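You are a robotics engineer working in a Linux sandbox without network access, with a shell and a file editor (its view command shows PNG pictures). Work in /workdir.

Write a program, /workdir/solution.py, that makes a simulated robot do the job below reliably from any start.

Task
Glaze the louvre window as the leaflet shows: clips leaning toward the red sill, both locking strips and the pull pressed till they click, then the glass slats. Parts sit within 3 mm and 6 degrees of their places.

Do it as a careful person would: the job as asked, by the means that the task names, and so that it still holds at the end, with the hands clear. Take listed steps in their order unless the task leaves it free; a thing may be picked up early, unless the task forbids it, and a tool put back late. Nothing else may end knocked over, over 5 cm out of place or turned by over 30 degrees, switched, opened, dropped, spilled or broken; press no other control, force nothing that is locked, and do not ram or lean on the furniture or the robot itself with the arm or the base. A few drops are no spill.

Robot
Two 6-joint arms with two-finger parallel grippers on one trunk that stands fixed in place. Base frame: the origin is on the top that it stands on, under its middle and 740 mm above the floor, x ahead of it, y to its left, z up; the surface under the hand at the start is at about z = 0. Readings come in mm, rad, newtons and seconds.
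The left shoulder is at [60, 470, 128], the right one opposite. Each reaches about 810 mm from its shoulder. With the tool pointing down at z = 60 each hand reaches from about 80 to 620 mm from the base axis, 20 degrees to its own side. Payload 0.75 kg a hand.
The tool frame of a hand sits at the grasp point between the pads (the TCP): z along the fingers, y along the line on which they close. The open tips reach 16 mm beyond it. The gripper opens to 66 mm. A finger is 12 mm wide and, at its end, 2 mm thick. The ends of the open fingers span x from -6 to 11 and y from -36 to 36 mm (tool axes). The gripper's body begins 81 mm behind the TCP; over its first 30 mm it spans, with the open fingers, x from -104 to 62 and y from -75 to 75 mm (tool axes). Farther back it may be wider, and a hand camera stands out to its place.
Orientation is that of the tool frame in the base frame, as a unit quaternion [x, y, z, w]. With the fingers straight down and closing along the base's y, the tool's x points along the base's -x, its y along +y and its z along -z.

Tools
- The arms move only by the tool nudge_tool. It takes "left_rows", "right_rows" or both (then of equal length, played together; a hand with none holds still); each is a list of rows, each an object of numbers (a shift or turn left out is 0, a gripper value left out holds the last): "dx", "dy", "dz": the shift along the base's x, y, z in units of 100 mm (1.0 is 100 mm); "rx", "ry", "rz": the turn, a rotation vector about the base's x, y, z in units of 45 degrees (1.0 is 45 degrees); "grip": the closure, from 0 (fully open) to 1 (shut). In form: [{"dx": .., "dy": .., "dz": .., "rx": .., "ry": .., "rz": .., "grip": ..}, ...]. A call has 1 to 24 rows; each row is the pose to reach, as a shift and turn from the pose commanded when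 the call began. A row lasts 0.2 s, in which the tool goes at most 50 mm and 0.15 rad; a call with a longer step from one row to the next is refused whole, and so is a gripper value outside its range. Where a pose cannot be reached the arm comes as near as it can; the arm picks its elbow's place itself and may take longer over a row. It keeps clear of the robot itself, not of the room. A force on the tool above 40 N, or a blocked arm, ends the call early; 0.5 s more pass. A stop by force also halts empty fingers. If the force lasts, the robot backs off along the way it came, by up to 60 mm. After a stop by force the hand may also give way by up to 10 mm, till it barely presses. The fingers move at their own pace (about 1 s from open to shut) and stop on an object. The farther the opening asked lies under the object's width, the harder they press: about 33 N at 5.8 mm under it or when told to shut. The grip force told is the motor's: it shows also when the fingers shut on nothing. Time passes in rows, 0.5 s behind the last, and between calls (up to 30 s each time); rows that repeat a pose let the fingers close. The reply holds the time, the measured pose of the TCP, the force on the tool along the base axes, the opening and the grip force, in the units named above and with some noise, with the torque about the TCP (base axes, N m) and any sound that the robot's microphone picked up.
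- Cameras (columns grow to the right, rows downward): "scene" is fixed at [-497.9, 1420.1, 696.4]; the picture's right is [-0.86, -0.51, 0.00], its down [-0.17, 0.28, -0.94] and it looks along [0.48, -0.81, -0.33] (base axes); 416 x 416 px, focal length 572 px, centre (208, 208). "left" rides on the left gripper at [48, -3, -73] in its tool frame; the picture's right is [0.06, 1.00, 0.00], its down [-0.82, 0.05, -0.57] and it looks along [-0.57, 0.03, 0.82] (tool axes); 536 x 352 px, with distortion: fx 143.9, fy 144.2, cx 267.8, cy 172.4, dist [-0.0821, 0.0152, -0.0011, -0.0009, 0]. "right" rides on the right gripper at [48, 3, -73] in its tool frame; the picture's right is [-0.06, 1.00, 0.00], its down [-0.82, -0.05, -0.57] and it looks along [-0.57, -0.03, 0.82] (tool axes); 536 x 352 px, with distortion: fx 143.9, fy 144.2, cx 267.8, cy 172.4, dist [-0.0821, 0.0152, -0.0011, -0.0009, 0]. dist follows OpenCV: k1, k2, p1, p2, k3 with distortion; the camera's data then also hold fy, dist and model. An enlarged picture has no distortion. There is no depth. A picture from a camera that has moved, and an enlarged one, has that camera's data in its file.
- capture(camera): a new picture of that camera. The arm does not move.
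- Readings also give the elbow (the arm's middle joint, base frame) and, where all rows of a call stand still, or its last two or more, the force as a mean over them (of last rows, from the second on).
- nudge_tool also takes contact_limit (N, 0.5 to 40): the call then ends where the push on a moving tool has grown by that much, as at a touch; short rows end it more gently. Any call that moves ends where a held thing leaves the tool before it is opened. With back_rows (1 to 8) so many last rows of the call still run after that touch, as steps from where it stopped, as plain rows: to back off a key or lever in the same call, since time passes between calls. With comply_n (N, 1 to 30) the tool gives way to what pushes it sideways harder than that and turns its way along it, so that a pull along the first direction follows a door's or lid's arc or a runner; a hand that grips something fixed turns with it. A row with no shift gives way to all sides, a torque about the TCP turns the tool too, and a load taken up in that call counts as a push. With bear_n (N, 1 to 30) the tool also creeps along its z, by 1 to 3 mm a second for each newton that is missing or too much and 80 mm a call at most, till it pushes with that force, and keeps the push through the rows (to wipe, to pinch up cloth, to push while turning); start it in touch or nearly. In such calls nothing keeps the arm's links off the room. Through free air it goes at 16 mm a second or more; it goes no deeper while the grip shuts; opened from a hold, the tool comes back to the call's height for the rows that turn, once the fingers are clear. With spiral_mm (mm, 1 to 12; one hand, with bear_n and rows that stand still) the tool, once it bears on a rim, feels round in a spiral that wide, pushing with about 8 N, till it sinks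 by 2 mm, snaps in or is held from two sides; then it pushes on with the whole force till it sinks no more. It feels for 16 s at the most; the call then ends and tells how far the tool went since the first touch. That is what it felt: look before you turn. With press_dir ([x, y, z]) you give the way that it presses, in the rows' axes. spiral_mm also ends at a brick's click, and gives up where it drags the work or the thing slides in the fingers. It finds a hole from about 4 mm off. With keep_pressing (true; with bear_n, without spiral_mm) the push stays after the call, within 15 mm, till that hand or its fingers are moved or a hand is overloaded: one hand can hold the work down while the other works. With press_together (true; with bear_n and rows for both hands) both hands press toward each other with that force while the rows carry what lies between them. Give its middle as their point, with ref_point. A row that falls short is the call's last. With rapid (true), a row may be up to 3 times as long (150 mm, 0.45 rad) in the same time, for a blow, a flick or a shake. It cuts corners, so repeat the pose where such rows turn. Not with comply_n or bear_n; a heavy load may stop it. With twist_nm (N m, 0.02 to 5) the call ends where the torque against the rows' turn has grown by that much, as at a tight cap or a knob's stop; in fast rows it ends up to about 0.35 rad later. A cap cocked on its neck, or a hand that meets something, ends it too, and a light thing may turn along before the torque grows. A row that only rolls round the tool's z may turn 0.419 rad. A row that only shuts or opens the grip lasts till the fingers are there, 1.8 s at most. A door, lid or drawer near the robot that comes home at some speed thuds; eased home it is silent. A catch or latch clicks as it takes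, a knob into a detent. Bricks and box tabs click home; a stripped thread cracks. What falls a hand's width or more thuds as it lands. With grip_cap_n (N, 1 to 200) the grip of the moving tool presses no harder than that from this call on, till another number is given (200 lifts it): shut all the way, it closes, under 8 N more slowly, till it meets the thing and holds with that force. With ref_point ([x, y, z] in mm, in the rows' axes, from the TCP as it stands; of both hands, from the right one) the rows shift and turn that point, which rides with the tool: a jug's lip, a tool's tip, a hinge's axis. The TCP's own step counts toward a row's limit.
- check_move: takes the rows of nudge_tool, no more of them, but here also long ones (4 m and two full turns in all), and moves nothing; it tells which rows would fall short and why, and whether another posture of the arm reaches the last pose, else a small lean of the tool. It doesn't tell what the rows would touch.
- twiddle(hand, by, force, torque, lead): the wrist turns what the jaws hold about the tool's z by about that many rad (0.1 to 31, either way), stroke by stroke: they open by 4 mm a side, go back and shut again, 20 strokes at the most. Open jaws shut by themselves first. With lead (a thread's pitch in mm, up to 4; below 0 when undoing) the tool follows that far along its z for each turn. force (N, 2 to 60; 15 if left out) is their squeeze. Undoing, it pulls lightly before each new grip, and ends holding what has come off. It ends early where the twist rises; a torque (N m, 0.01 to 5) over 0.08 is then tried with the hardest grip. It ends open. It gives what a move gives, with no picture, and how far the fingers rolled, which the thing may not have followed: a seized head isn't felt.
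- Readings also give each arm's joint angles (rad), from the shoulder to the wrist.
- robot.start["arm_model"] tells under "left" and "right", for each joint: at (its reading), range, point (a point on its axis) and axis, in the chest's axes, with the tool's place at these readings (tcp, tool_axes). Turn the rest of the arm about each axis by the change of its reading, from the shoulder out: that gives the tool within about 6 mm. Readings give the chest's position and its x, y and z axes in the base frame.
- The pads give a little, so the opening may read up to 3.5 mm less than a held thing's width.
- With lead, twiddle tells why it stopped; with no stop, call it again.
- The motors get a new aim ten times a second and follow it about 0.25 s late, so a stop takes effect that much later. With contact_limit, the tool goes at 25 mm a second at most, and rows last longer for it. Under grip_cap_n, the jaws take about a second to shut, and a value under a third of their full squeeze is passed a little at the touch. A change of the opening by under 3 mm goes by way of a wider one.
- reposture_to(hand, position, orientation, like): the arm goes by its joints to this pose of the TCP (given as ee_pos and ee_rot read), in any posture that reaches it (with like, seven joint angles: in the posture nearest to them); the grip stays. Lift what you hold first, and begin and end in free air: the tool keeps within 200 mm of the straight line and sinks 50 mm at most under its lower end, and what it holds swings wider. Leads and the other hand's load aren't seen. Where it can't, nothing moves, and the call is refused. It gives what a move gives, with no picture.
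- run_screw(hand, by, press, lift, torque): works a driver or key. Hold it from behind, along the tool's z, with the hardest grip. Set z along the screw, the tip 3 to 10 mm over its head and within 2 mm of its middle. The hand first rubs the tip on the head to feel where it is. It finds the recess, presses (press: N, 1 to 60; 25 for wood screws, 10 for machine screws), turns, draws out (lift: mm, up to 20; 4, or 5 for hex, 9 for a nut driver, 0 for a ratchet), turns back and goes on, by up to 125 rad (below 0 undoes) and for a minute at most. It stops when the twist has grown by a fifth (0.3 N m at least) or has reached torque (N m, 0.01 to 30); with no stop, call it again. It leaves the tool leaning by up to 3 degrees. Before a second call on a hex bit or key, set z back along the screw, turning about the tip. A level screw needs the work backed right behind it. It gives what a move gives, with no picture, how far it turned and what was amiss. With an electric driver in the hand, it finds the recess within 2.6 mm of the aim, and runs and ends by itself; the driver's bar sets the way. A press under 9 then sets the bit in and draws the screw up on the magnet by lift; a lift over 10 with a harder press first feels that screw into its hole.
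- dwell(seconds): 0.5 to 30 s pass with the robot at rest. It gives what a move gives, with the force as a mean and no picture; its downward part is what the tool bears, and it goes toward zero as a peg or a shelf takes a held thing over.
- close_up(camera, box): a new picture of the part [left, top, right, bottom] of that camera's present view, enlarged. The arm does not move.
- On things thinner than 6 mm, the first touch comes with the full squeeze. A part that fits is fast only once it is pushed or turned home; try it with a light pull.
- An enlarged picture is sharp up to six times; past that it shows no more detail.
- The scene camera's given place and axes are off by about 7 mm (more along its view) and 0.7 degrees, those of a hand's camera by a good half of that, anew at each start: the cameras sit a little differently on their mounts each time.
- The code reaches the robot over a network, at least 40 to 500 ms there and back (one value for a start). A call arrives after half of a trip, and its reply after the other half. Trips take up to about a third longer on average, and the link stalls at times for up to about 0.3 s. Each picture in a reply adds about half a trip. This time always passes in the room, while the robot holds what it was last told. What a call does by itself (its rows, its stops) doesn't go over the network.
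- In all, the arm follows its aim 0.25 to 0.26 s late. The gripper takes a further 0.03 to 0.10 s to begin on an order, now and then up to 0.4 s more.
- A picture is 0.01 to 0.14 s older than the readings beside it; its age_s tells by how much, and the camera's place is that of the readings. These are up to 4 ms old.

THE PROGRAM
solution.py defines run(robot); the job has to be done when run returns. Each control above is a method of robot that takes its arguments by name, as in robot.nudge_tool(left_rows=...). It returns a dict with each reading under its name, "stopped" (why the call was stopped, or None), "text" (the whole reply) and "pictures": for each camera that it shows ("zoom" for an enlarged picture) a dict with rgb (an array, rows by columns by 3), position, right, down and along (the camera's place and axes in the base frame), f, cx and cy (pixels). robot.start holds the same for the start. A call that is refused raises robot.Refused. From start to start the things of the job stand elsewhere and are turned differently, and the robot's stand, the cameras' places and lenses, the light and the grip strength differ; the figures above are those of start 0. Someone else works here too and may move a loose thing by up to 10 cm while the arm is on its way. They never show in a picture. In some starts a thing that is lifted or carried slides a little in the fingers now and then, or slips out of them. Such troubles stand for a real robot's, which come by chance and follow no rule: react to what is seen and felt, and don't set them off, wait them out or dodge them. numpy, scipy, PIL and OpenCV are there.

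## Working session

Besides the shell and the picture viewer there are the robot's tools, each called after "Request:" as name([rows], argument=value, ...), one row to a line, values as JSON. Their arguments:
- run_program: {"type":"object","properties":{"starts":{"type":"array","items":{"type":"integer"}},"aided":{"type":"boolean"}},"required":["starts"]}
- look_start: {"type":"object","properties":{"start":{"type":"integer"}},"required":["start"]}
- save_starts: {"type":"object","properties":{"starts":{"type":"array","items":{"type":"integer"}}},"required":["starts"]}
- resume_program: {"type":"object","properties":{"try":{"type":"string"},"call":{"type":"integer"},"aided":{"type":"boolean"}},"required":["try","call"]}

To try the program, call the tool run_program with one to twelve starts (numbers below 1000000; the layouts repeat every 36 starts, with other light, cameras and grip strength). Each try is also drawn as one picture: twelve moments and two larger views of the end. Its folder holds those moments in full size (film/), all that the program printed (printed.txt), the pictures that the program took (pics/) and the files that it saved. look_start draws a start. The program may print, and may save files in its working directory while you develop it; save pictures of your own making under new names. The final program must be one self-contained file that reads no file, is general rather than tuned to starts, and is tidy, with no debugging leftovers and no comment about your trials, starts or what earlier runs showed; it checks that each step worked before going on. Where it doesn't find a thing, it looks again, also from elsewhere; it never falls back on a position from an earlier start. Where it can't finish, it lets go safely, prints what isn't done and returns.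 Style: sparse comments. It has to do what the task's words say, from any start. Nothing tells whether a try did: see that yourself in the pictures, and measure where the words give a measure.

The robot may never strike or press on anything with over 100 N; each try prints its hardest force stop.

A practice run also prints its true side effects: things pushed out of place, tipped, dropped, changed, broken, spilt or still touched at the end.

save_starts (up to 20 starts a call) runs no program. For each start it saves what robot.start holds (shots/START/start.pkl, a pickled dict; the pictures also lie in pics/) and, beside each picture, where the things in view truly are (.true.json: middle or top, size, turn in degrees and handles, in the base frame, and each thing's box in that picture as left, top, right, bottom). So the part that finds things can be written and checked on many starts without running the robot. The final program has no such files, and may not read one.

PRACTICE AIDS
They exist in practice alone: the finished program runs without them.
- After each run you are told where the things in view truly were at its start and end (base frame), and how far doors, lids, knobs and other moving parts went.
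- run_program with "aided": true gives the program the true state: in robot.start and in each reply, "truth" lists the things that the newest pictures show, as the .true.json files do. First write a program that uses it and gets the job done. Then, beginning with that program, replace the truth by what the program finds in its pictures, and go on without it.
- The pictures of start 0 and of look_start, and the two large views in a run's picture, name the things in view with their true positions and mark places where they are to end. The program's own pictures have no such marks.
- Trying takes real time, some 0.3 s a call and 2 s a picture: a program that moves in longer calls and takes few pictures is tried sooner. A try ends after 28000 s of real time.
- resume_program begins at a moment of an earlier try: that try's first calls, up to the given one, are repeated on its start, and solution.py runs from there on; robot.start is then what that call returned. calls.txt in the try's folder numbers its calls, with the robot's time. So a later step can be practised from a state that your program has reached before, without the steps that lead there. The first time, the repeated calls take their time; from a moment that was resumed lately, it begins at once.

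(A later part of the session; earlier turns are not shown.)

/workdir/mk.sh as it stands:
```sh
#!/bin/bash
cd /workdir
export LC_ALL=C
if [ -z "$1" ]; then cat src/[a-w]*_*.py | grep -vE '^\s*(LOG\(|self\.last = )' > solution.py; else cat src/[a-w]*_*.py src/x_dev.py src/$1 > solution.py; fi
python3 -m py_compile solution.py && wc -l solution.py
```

Request:
run_program(starts=[216,225,229,218,219,224,230,232,233,236])

```text
start 216: the program ran to its end; ended at 1038 s after 504 calls; force stops 0; side effects: none; picture: runs/046_start216/film.png
truly, at the start (base frame, mm): louvre window frame middle [398.0, 3.0, 20.0], turned -96.0 degrees; slat clip middle [101.0, -136.0, 11.0], turned 156.0 degrees; slat clip middle [365.0, -356.0, 16.0], turned -100.0 degrees; slat clip middle [540.0, -362.0, 11.0], turned 109.0 degrees; slat clip middle [153.0, -221.0, 11.0], turned -42.0 degrees; slat clip middle [263.0, -300.0, 13.0], turned -90.0 degrees; slat clip middle [610.0, -282.0, 11.0], turned 90.0 degrees; glass slat middle [255.0, 315.0, 51.0], turned -90.0 degrees; glass slat middle [315.0, 315.0, 51.0], turned -90.0 degrees; glass slat middle [375.0, 315.0, 51.0], turned -90.0 degrees; locking strip middle [355.0, -208.0, 16.0], turned -90.0 degrees; locking strip middle [503.0, -496.0, 10.0], turned -92.0 degrees; brass pull middle [355.0, -257.0, 18.0], turned 30.0 degrees; leaflet middle [671.0, 47.0, 133.0], turned -90.0 degrees
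truly, at the end (base frame, mm): louvre window frame middle [398.0, 3.0, 20.0], turned -96.0 degrees; slat clip middle [346.0, 127.0, 52.0], turned -96.0 degrees; slat clip middle [495.0, 112.0, 52.0], turned -96.0 degrees; slat clip middle [420.0, 120.0, 52.0], turned -96.0 degrees; slat clip middle [321.0, -109.0, 52.0], turned -95.0 degrees; slat clip middle [396.0, -117.0, 52.0], turned -96.0 degrees; slat clip middle [471.0, -124.0, 52.0], turned -96.0 degrees; glass slat middle [326.0, 9.0, 63.0], turned 84.0 degrees; glass slat middle [475.0, -5.0, 63.0], turned -96.0 degrees; glass slat middle [401.0, 2.0, 63.0], turned 84.0 degrees; locking strip middle [418.0, 136.0, 42.0], turned 84.0 degrees; locking strip middle [390.0, -131.0, 42.0], turned -96.0 degrees; brass pull middle [276.0, 15.0, 49.0], turned 169.0 degrees
The window is glazed.

start 225: the program ran to its end; ended at 982 s after 500 calls; force stops 0; side effects: none; picture: runs/046_start225/film.png
truly, at the start (base frame, mm): louvre window frame middle [262.0, 99.0, 20.0], turned -178.0 degrees; slat clip middle [584.0, -230.0, 11.0], turned 102.0 degrees; slat clip middle [534.0, -284.0, 11.0], turned -94.0 degrees; slat clip middle [107.0, -177.0, 11.0], turned -88.0 degrees; slat clip middle [288.0, -205.0, 25.0], turned -178.0 degrees; slat clip middle [276.0, -387.0, 13.0], turned 17.0 degrees; slat clip middle [66.0, -224.0, 13.0], turned -137.0 degrees; glass slat middle [255.0, 415.0, 51.0], turned -90.0 degrees; glass slat middle [315.0, 415.0, 51.0], turned -90.0 degrees; glass slat middle [375.0, 415.0, 51.0], turned -90.0 degrees; locking strip middle [355.0, -108.0, 16.0], turned -90.0 degrees; locking strip middle [355.0, -162.0, 16.0], turned -90.0 degrees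; brass pull middle [398.0, -380.0, 18.0], turned -55.0 degrees; leaflet middle [579.0, 179.0, 133.0], turned -97.0 degrees
truly, at the end (base frame, mm): louvre window frame middle [262.0, 101.0, 20.0], turned -179.0 degrees; slat clip middle [383.0, 18.0, 52.0], turned -179.0 degrees; slat clip middle [381.0, 93.0, 52.0], turned -179.0 degrees; slat clip middle [379.0, 168.0, 52.0], turned -179.0 degrees; slat clip middle [143.0, 88.0, 52.0], turned -179.0 degrees; slat clip middle [145.0, 13.0, 52.0], turned -179.0 degrees; slat clip middle [142.0, 163.0, 52.0], turned -179.0 degrees; glass slat middle [260.0, 173.0, 63.0], turned -179.0 degrees; glass slat middle [262.0, 98.0, 63.0], turned -179.0 degrees; glass slat middle [264.0, 23.0, 63.0], turned -179.0 degrees; locking strip middle [396.0, 98.0, 42.0], turned 1.0 degrees; locking strip middle [128.0, 92.0, 42.0], turned 1.0 degrees; brass pull middle [259.0, 224.0, 49.0], turned -32.0 degrees
The window is glazed.

start 229: the program ran to its end; ended at 1180 s after 588 calls; force stops 0; side effects: none; picture: runs/046_start229/film.png
truly, at the start (base frame, mm): louvre window frame middle [353.0, 104.0, 20.0], turned -87.0 degrees; slat clip middle [254.0, -297.0, 13.0], turned -99.0 degrees; slat clip middle [75.0, -206.0, 11.0], turned 0.0 degrees; slat clip middle [79.0, -29.0, 11.0], turned -165.0 degrees; slat clip middle [45.0, -330.0, 11.0], turned -102.0 degrees; slat clip middle [540.0, -275.0, 11.0], turned -158.0 degrees; slat clip middle [420.0, -260.0, 12.0], turned -60.0 degrees; glass slat middle [255.0, 415.0, 51.0], turned -90.0 degrees; glass slat middle [315.0, 415.0, 51.0], turned -90.0 degrees; glass slat middle [375.0, 415.0, 51.0], turned -90.0 degrees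; locking strip middle [355.0, -108.0, 16.0], turned -90.0 degrees; locking strip middle [355.0, -162.0, 16.0], turned -90.0 degrees; brass pull middle [376.0, -392.0, 18.0], turned -161.0 degrees; leaflet middle [642.0, -34.0, 133.0], turned -97.0 degrees
truly, at the end (base frame, mm): louvre window frame middle [355.0, 105.0, 20.0], turned -88.0 degrees; slat clip middle [434.0, 227.0, 52.0], turned -88.0 degrees; slat clip middle [285.0, 221.0, 52.0], turned -88.0 degrees; slat clip middle [360.0, 224.0, 52.0], turned -88.0 degrees; slat clip middle [370.0, -14.0, 52.0], turned -87.0 degrees; slat clip middle [295.0, -17.0, 52.0], turned -87.0 degrees; slat clip middle [445.0, -11.0, 52.0], turned -87.0 degrees; glass slat middle [282.0, 102.0, 63.0], turned 92.0 degrees; glass slat middle [357.0, 104.0, 63.0], turned 92.0 degrees; glass slat middle [432.0, 108.0, 63.0], turned 92.0 degrees; locking strip middle [355.0, 239.0, 42.0], turned 92.0 degrees; locking strip middle [366.0, -29.0, 42.0], turned 93.0 degrees; brass pull middle [232.0, 99.0, 49.0], turned 175.0 degrees
The window is glazed.

start 218: the program ran to its end; ended at 983 s after 522 calls; force stops 0; side effects: none; picture: runs/046_start218/film.png
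truly, at the start (base frame, mm): louvre window frame middle [319.0, 74.0, 20.0], turned 179.0 degrees; slat clip middle [144.0, -274.0, 11.0], turned -20.0 degrees; slat clip middle [246.0, -279.0, 13.0], turned -71.0 degrees; slat clip middle [654.0, -146.0, 11.0], turned -45.0 degrees; slat clip middle [88.0, -223.0, 11.0], turned -9.0 degrees; slat clip middle [452.0, -404.0, 11.0], turned -86.0 degrees; slat clip middle [538.0, -32.0, 11.0], turned 30.0 degrees; glass slat middle [255.0, 415.0, 51.0], turned -90.0 degrees; glass slat middle [315.0, 415.0, 51.0], turned -90.0 degrees; glass slat middle [375.0, 415.0, 51.0], turned -90.0 degrees; locking strip middle [355.0, -108.0, 16.0], turned -90.0 degrees; locking strip middle [390.0, -191.0, 15.0], turned -91.0 degrees; brass pull middle [279.0, -341.0, 21.0], turned -111.0 degrees; leaflet middle [678.0, 187.0, 133.0], turned -90.0 degrees
truly, at the end (base frame, mm): louvre window frame middle [320.0, 77.0, 20.0], turned 179.0 degrees; slat clip middle [438.0, 64.0, 52.0], turned 179.0 degrees; slat clip middle [440.0, 139.0, 52.0], turned 179.0 degrees; slat clip middle [437.0, -11.0, 52.0], turned 179.0 degrees; slat clip middle [200.0, 70.0, 52.0], turned 179.0 degrees; slat clip middle [203.0, 145.0, 52.0], turned 179.0 degrees; slat clip middle [199.0, -5.0, 52.0], turned 179.0 degrees; glass slat middle [322.0, 149.0, 63.0], turned 179.0 degrees; glass slat middle [320.0, 74.0, 63.0], turned 179.0 degrees; glass slat middle [318.0, -1.0, 63.0], turned 179.0 degrees; locking strip middle [185.0, 74.0, 42.0], turned -1.0 degrees; locking strip middle [453.0, 68.0, 42.0], turned -1.0 degrees; brass pull middle [322.0, 200.0, 49.0], turned 11.0 degrees
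The window is glazed.

start 219: the program ran to its end; ended at 1051 s after 531 calls; force stops 0; side effects: none; picture: runs/046_start219/film.png
truly, at the start (base frame, mm): louvre window frame middle [397.0, 112.0, 20.0], turned -95.0 degrees; slat clip middle [323.0, -399.0, 11.0], turned 145.0 degrees; slat clip middle [63.0, -179.0, 11.0], turned -178.0 degrees; slat clip middle [108.0, 59.0, 11.0], turned 60.0 degrees; slat clip middle [365.0, -214.0, 12.0], turned 172.0 degrees; slat clip middle [155.0, -55.0, 11.0], turned -83.0 degrees; slat clip middle [246.0, -248.0, 12.0], turned 80.0 degrees; glass slat middle [255.0, 415.0, 51.0], turned -90.0 degrees; glass slat middle [315.0, 415.0, 51.0], turned -90.0 degrees; glass slat middle [375.0, 415.0, 51.0], turned -90.0 degrees; locking strip middle [416.0, -105.0, 15.0], turned -89.0 degrees; locking strip middle [355.0, -162.0, 16.0], turned -90.0 degrees; brass pull middle [545.0, -239.0, 18.0], turned 82.0 degrees; leaflet middle [674.0, 88.0, 133.0], turned -92.0 degrees
truly, at the end (base frame, mm): louvre window frame middle [400.0, 110.0, 20.0], turned -95.0 degrees; slat clip middle [421.0, 228.0, 52.0], turned -95.0 degrees; slat clip middle [495.0, 221.0, 52.0], turned -95.0 degrees; slat clip middle [346.0, 235.0, 52.0], turned -95.0 degrees; slat clip middle [399.0, -9.0, 52.0], turned -95.0 degrees; slat clip middle [324.0, -2.0, 52.0], turned -95.0 degrees; slat clip middle [474.0, -16.0, 52.0], turned -95.0 degrees; glass slat middle [328.0, 117.0, 63.0], turned 85.0 degrees; glass slat middle [403.0, 110.0, 63.0], turned 85.0 degrees; glass slat middle [477.0, 103.0, 63.0], turned -95.0 degrees; locking strip middle [394.0, -24.0, 42.0], turned -95.0 degrees; locking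 strip middle [418.0, 243.0, 42.0], turned 85.0 degrees; brass pull middle [277.0, 121.0, 49.0], turned -129.0 degrees
The window is glazed.

start 224: the program ran to its end; ended at 1043 s after 521 calls; force stops 0; side effects: none; picture: runs/046_start224/film.png
truly, at the start (base frame, mm): louvre window frame middle [343.0, 99.0, 20.0], turned -91.0 degrees; slat clip middle [108.0, 58.0, 11.0], turned -99.0 degrees; slat clip middle [264.0, -316.0, 37.0], turned -61.0 degrees; slat clip middle [578.0, -279.0, 11.0], turned -22.0 degrees; slat clip middle [125.0, -214.0, 11.0], turned -96.0 degrees; slat clip middle [588.0, -189.0, 11.0], turned -49.0 degrees; slat clip middle [244.0, -386.0, 11.0], turned -135.0 degrees; glass slat middle [255.0, 415.0, 51.0], turned -90.0 degrees; glass slat middle [315.0, 415.0, 51.0], turned -90.0 degrees; glass slat middle [375.0, 415.0, 51.0], turned -90.0 degrees; locking strip middle [355.0, -108.0, 16.0], turned -90.0 degrees; locking strip middle [355.0, -162.0, 16.0], turned -90.0 degrees; brass pull middle [520.0, -392.0, 18.0], turned -173.0 degrees; leaflet middle [685.0, 146.0, 133.0], turned -89.0 degrees
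truly, at the end (base frame, mm): louvre window frame middle [344.0, 97.0, 20.0], turned -91.0 degrees; slat clip middle [281.0, 217.0, 52.0], turned -91.0 degrees; slat clip middle [356.0, 216.0, 52.0], turned -91.0 degrees; slat clip middle [431.0, 215.0, 52.0], turned -91.0 degrees; slat clip middle [277.0, -21.0, 52.0], turned -90.0 degrees; slat clip middle [352.0, -22.0, 52.0], turned -91.0 degrees; slat clip middle [427.0, -23.0, 52.0], turned -91.0 degrees; glass slat middle [271.0, 98.0, 63.0], turned 89.0 degrees; glass slat middle [346.0, 97.0, 63.0], turned 89.0 degrees; glass slat middle [421.0, 96.0, 63.0], turned 89.0 degrees; locking strip middle [347.0, -37.0, 42.0], turned 89.0 degrees; locking strip middle [352.0, 231.0, 42.0], turned 89.0 degrees; brass pull middle [221.0, 100.0, 49.0], turned 133.0 degrees
The window is glazed.

start 230: the program ran to its end; ended at 1063 s after 539 calls; force stops 0; side effects: none; picture: runs/046_start230/film.png
truly, at the start (base frame, mm): louvre window frame middle [400.0, 73.0, 20.0], turned -176.0 degrees; slat clip middle [99.0, -231.0, 11.0], turned 122.0 degrees; slat clip middle [480.0, -316.0, 11.0], turned -73.0 degrees; slat clip middle [147.0, -128.0, 11.0], turned 43.0 degrees; slat clip middle [129.0, 52.0, 11.0], turned 141.0 degrees; slat clip middle [298.0, -271.0, 16.0], turned -142.0 degrees; slat clip middle [156.0, -307.0, 11.0], turned 104.0 degrees; glass slat middle [255.0, 415.0, 51.0], turned -90.0 degrees; glass slat middle [315.0, 415.0, 51.0], turned -90.0 degrees; glass slat middle [375.0, 415.0, 51.0], turned -90.0 degrees; locking strip middle [355.0, -108.0, 16.0], turned -90.0 degrees; locking strip middle [355.0, -162.0, 16.0], turned -90.0 degrees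; brass pull middle [371.0, -209.0, 18.0], turned 5.0 degrees
truly, at the end (base frame, mm): louvre window frame middle [402.0, 75.0, 20.0], turned -176.0 degrees; slat clip middle [517.0, 147.0, 52.0], turned -177.0 degrees; slat clip middle [526.0, -2.0, 52.0], turned -177.0 degrees; slat clip middle [521.0, 72.0, 52.0], turned -176.0 degrees; slat clip middle [280.0, 132.0, 52.0], turned -176.0 degrees; slat clip middle [289.0, -17.0, 52.0], turned -176.0 degrees; slat clip middle [284.0, 58.0, 52.0], turned -176.0 degrees; glass slat middle [398.0, 147.0, 63.0], turned -176.0 degrees; glass slat middle [402.0, 72.0, 63.0], turned -176.0 degrees; glass slat middle [407.0, -2.0, 63.0], turned 4.0 degrees; locking strip middle [269.0, 61.0, 42.0], turned -177.0 degrees; locking strip middle [536.0, 77.0, 42.0], turned 4.0 degrees; brass pull middle [394.0, 198.0, 49.0], turned -46.0 degrees
The window is glazed.

start 232: the program ran to its end; ended at 1009 s after 513 calls; force stops 0; side effects: none; picture: runs/046_start232/film.png
truly, at the start (base frame, mm): louvre window frame middle [381.0, 87.0, 20.0], turned -87.0 degrees; slat clip middle [554.0, -282.0, 11.0], turned -60.0 degrees; slat clip middle [452.0, -332.0, 13.0], turned 144.0 degrees; slat clip middle [380.0, -167.0, 13.0], turned -93.0 degrees; slat clip middle [340.0, -187.0, 12.0], turned 55.0 degrees; slat clip middle [572.0, -364.0, 11.0], turned 7.0 degrees; slat clip middle [288.0, -198.0, 11.0], turned 91.0 degrees; glass slat middle [255.0, 415.0, 51.0], turned -90.0 degrees; glass slat middle [315.0, 415.0, 51.0], turned -90.0 degrees; glass slat middle [375.0, 415.0, 51.0], turned -90.0 degrees; locking strip middle [355.0, -108.0, 16.0], turned -90.0 degrees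; locking strip middle [578.0, -172.0, 13.0], turned 87.0 degrees; brass pull middle [409.0, -437.0, 18.0], turned 36.0 degrees; leaflet middle [666.0, 174.0, 133.0], turned -86.0 degrees
truly, at the end (base frame, mm): louvre window frame middle [381.0, 86.0, 20.0], turned -87.0 degrees; slat clip middle [310.0, 202.0, 52.0], turned -87.0 degrees; slat clip middle [385.0, 206.0, 52.0], turned -87.0 degrees; slat clip middle [460.0, 210.0, 52.0], turned -87.0 degrees; slat clip middle [473.0, -28.0, 52.0], turned -87.0 degrees; slat clip middle [323.0, -36.0, 52.0], turned -87.0 degrees; slat clip middle [398.0, -32.0, 52.0], turned -87.0 degrees; glass slat middle [309.0, 83.0, 63.0], turned 93.0 degrees; glass slat middle [384.0, 87.0, 63.0], turned 93.0 degrees; glass slat middle [459.0, 91.0, 63.0], turned 93.0 degrees; locking strip middle [395.0, -47.0, 42.0], turned 93.0 degrees; locking strip middle [380.0, 220.0, 42.0], turned -87.0 degrees; brass pull middle [259.0, 79.0, 49.0], turned 62.0 degrees
The window is glazed.

start 233: the program ran to its end; ended at 1078 s after 498 calls; force stops 0; side effects: none; picture: runs/046_start233/film.png
truly, at the start (base frame, mm): louvre window frame middle [341.0, 106.0, 20.0], turned -87.0 degrees; slat clip middle [150.0, -316.0, 11.0], turned -48.0 degrees; slat clip middle [320.0, -270.0, 14.0], turned -74.0 degrees; slat clip middle [157.0, -88.0, 11.0], turned 3.0 degrees; slat clip middle [322.0, -353.0, 13.0], turned 93.0 degrees; slat clip middle [597.0, -187.0, 13.0], turned 95.0 degrees; slat clip middle [624.0, -220.0, 11.0], turned 144.0 degrees; glass slat middle [255.0, 415.0, 51.0], turned -90.0 degrees; glass slat middle [315.0, 415.0, 51.0], turned -90.0 degrees; glass slat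 middle [375.0, 415.0, 51.0], turned -90.0 degrees; locking strip middle [538.0, 88.0, 10.0], turned 5.0 degrees; locking strip middle [355.0, -162.0, 16.0], turned -90.0 degrees; brass pull middle [490.0, -340.0, 18.0], turned -120.0 degrees; leaflet middle [674.0, 78.0, 133.0], turned -90.0 degrees
truly, at the end (base frame, mm): louvre window frame middle [342.0, 105.0, 20.0], turned -87.0 degrees; slat clip middle [272.0, 221.0, 52.0], turned -87.0 degrees; slat clip middle [421.0, 228.0, 52.0], turned -87.0 degrees; slat clip middle [346.0, 224.0, 52.0], turned -87.0 degrees; slat clip middle [358.0, -13.0, 52.0], turned -87.0 degrees; slat clip middle [433.0, -10.0, 52.0], turned -87.0 degrees; slat clip middle [283.0, -17.0, 52.0], turned -87.0 degrees; glass slat middle [270.0, 102.0, 63.0], turned 93.0 degrees; glass slat middle [345.0, 105.0, 63.0], turned 93.0 degrees; glass slat middle [420.0, 108.0, 63.0], turned 93.0 degrees; locking strip middle [342.0, 239.0, 42.0], turned 93.0 degrees; locking strip middle [355.0, -29.0, 42.0], turned 93.0 degrees; brass pull middle [219.0, 99.0, 49.0], turned 135.0 degrees
The window is glazed.

start 236: the program ran to its end; ended at 1315 s after 585 calls; force stops 0; side effects: none; picture: runs/046_start236/film.png
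truly, at the start (base frame, mm): louvre window frame middle [399.0, 91.0, 20.0], turned -89.0 degrees; slat clip middle [392.0, -173.0, 13.0], turned 69.0 degrees; slat clip middle [490.0, -309.0, 11.0], turned -7.0 degrees; slat clip middle [315.0, -381.0, 11.0], turned -108.0 degrees; slat clip middle [569.0, -401.0, 11.0], turned 37.0 degrees; slat clip middle [551.0, -263.0, 11.0], turned 3.0 degrees; slat clip middle [164.0, -309.0, 11.0], turned -136.0 degrees; glass slat middle [255.0, 415.0, 51.0], turned -90.0 degrees; glass slat middle [315.0, 415.0, 51.0], turned -90.0 degrees; glass slat middle [375.0, 415.0, 51.0], turned -90.0 degrees; locking strip middle [355.0, -108.0, 16.0], turned -90.0 degrees; locking strip middle [151.0, 173.0, 10.0], turned -150.0 degrees; brass pull middle [542.0, -169.0, 18.0], turned 28.0 degrees; leaflet middle [679.0, 81.0, 133.0], turned -90.0 degrees
truly, at the end (base frame, mm): louvre window frame middle [399.0, 92.0, 20.0], turned -90.0 degrees; slat clip middle [483.0, 211.0, 52.0], turned -90.0 degrees; slat clip middle [333.0, 210.0, 52.0], turned -90.0 degrees; slat clip middle [408.0, 211.0, 52.0], turned -90.0 degrees; slat clip middle [410.0, -27.0, 52.0], turned -89.0 degrees; slat clip middle [335.0, -28.0, 52.0], turned -89.0 degrees; slat clip middle [485.0, -26.0, 52.0], turned -89.0 degrees; glass slat middle [327.0, 90.0, 63.0], turned 90.0 degrees; glass slat middle [402.0, 92.0, 63.0], turned 90.0 degrees; glass slat middle [477.0, 92.0, 63.0], turned 90.0 degrees; locking strip middle [404.0, 226.0, 42.0], turned 90.0 degrees; locking strip middle [406.0, -42.0, 42.0], turned 90.0 degrees; brass pull middle [276.0, 91.0, 49.0], turned 111.0 degrees
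The window is glazed.
```

```bash
cd /workdir && ./mk.sh && diff solution.py /tmp/clean_046.py && wc -l solution.py && grep -n "print(" solution.py && ls runs | tail -12; for r in runs/046_*; do echo $r; grep '^!!' $r/log.txt | cut -c1-110 | sort | uniq -c; done
```

```text
2234 solution.py
2234 solution.py
2222:                print(trouble)
2231:        print('The window is glazed.' if job.locked else 'All parts are in, but not every click was heard.')
2233:        print(f'Stopped: {trouble}. Not fitted:', ', '.join(kind.name for kind, _ in PLACES[done:]))
044_start223
045_start200
046_start216
046_start218
046_start219
046_start224
046_start225
046_start229
046_start230
046_start232
046_start233
046_start236
runs/046_start216
      1 !!  no free path for the right arm
      1 !!  the white clip had to be moved into the open
runs/046_start218
      1 !!  the black clip had to be moved into the open
runs/046_start219
      1 !!  the black clip had to be moved into the open
runs/046_start224
runs/046_start225
      1 !!  the black clip had to be moved into the open
      1 !!  the black clip is not where it was
      1 !!  the white clip is not made out in the hand
runs/046_start229
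      1 !!  the black clip had to be moved into the open
      1 !!  the white clip had to be moved into the open
runs/046_start230
      1 !!  the black clip had to be moved into the open
      1 !!  the white clip is not made out in the hand
runs/046_start232
      1 !!  the white clip had to be moved into the open
runs/046_start233
runs/046_start236
      1 !!  the strip had to be moved into the open
      1 !!  the strip is not where it was
```

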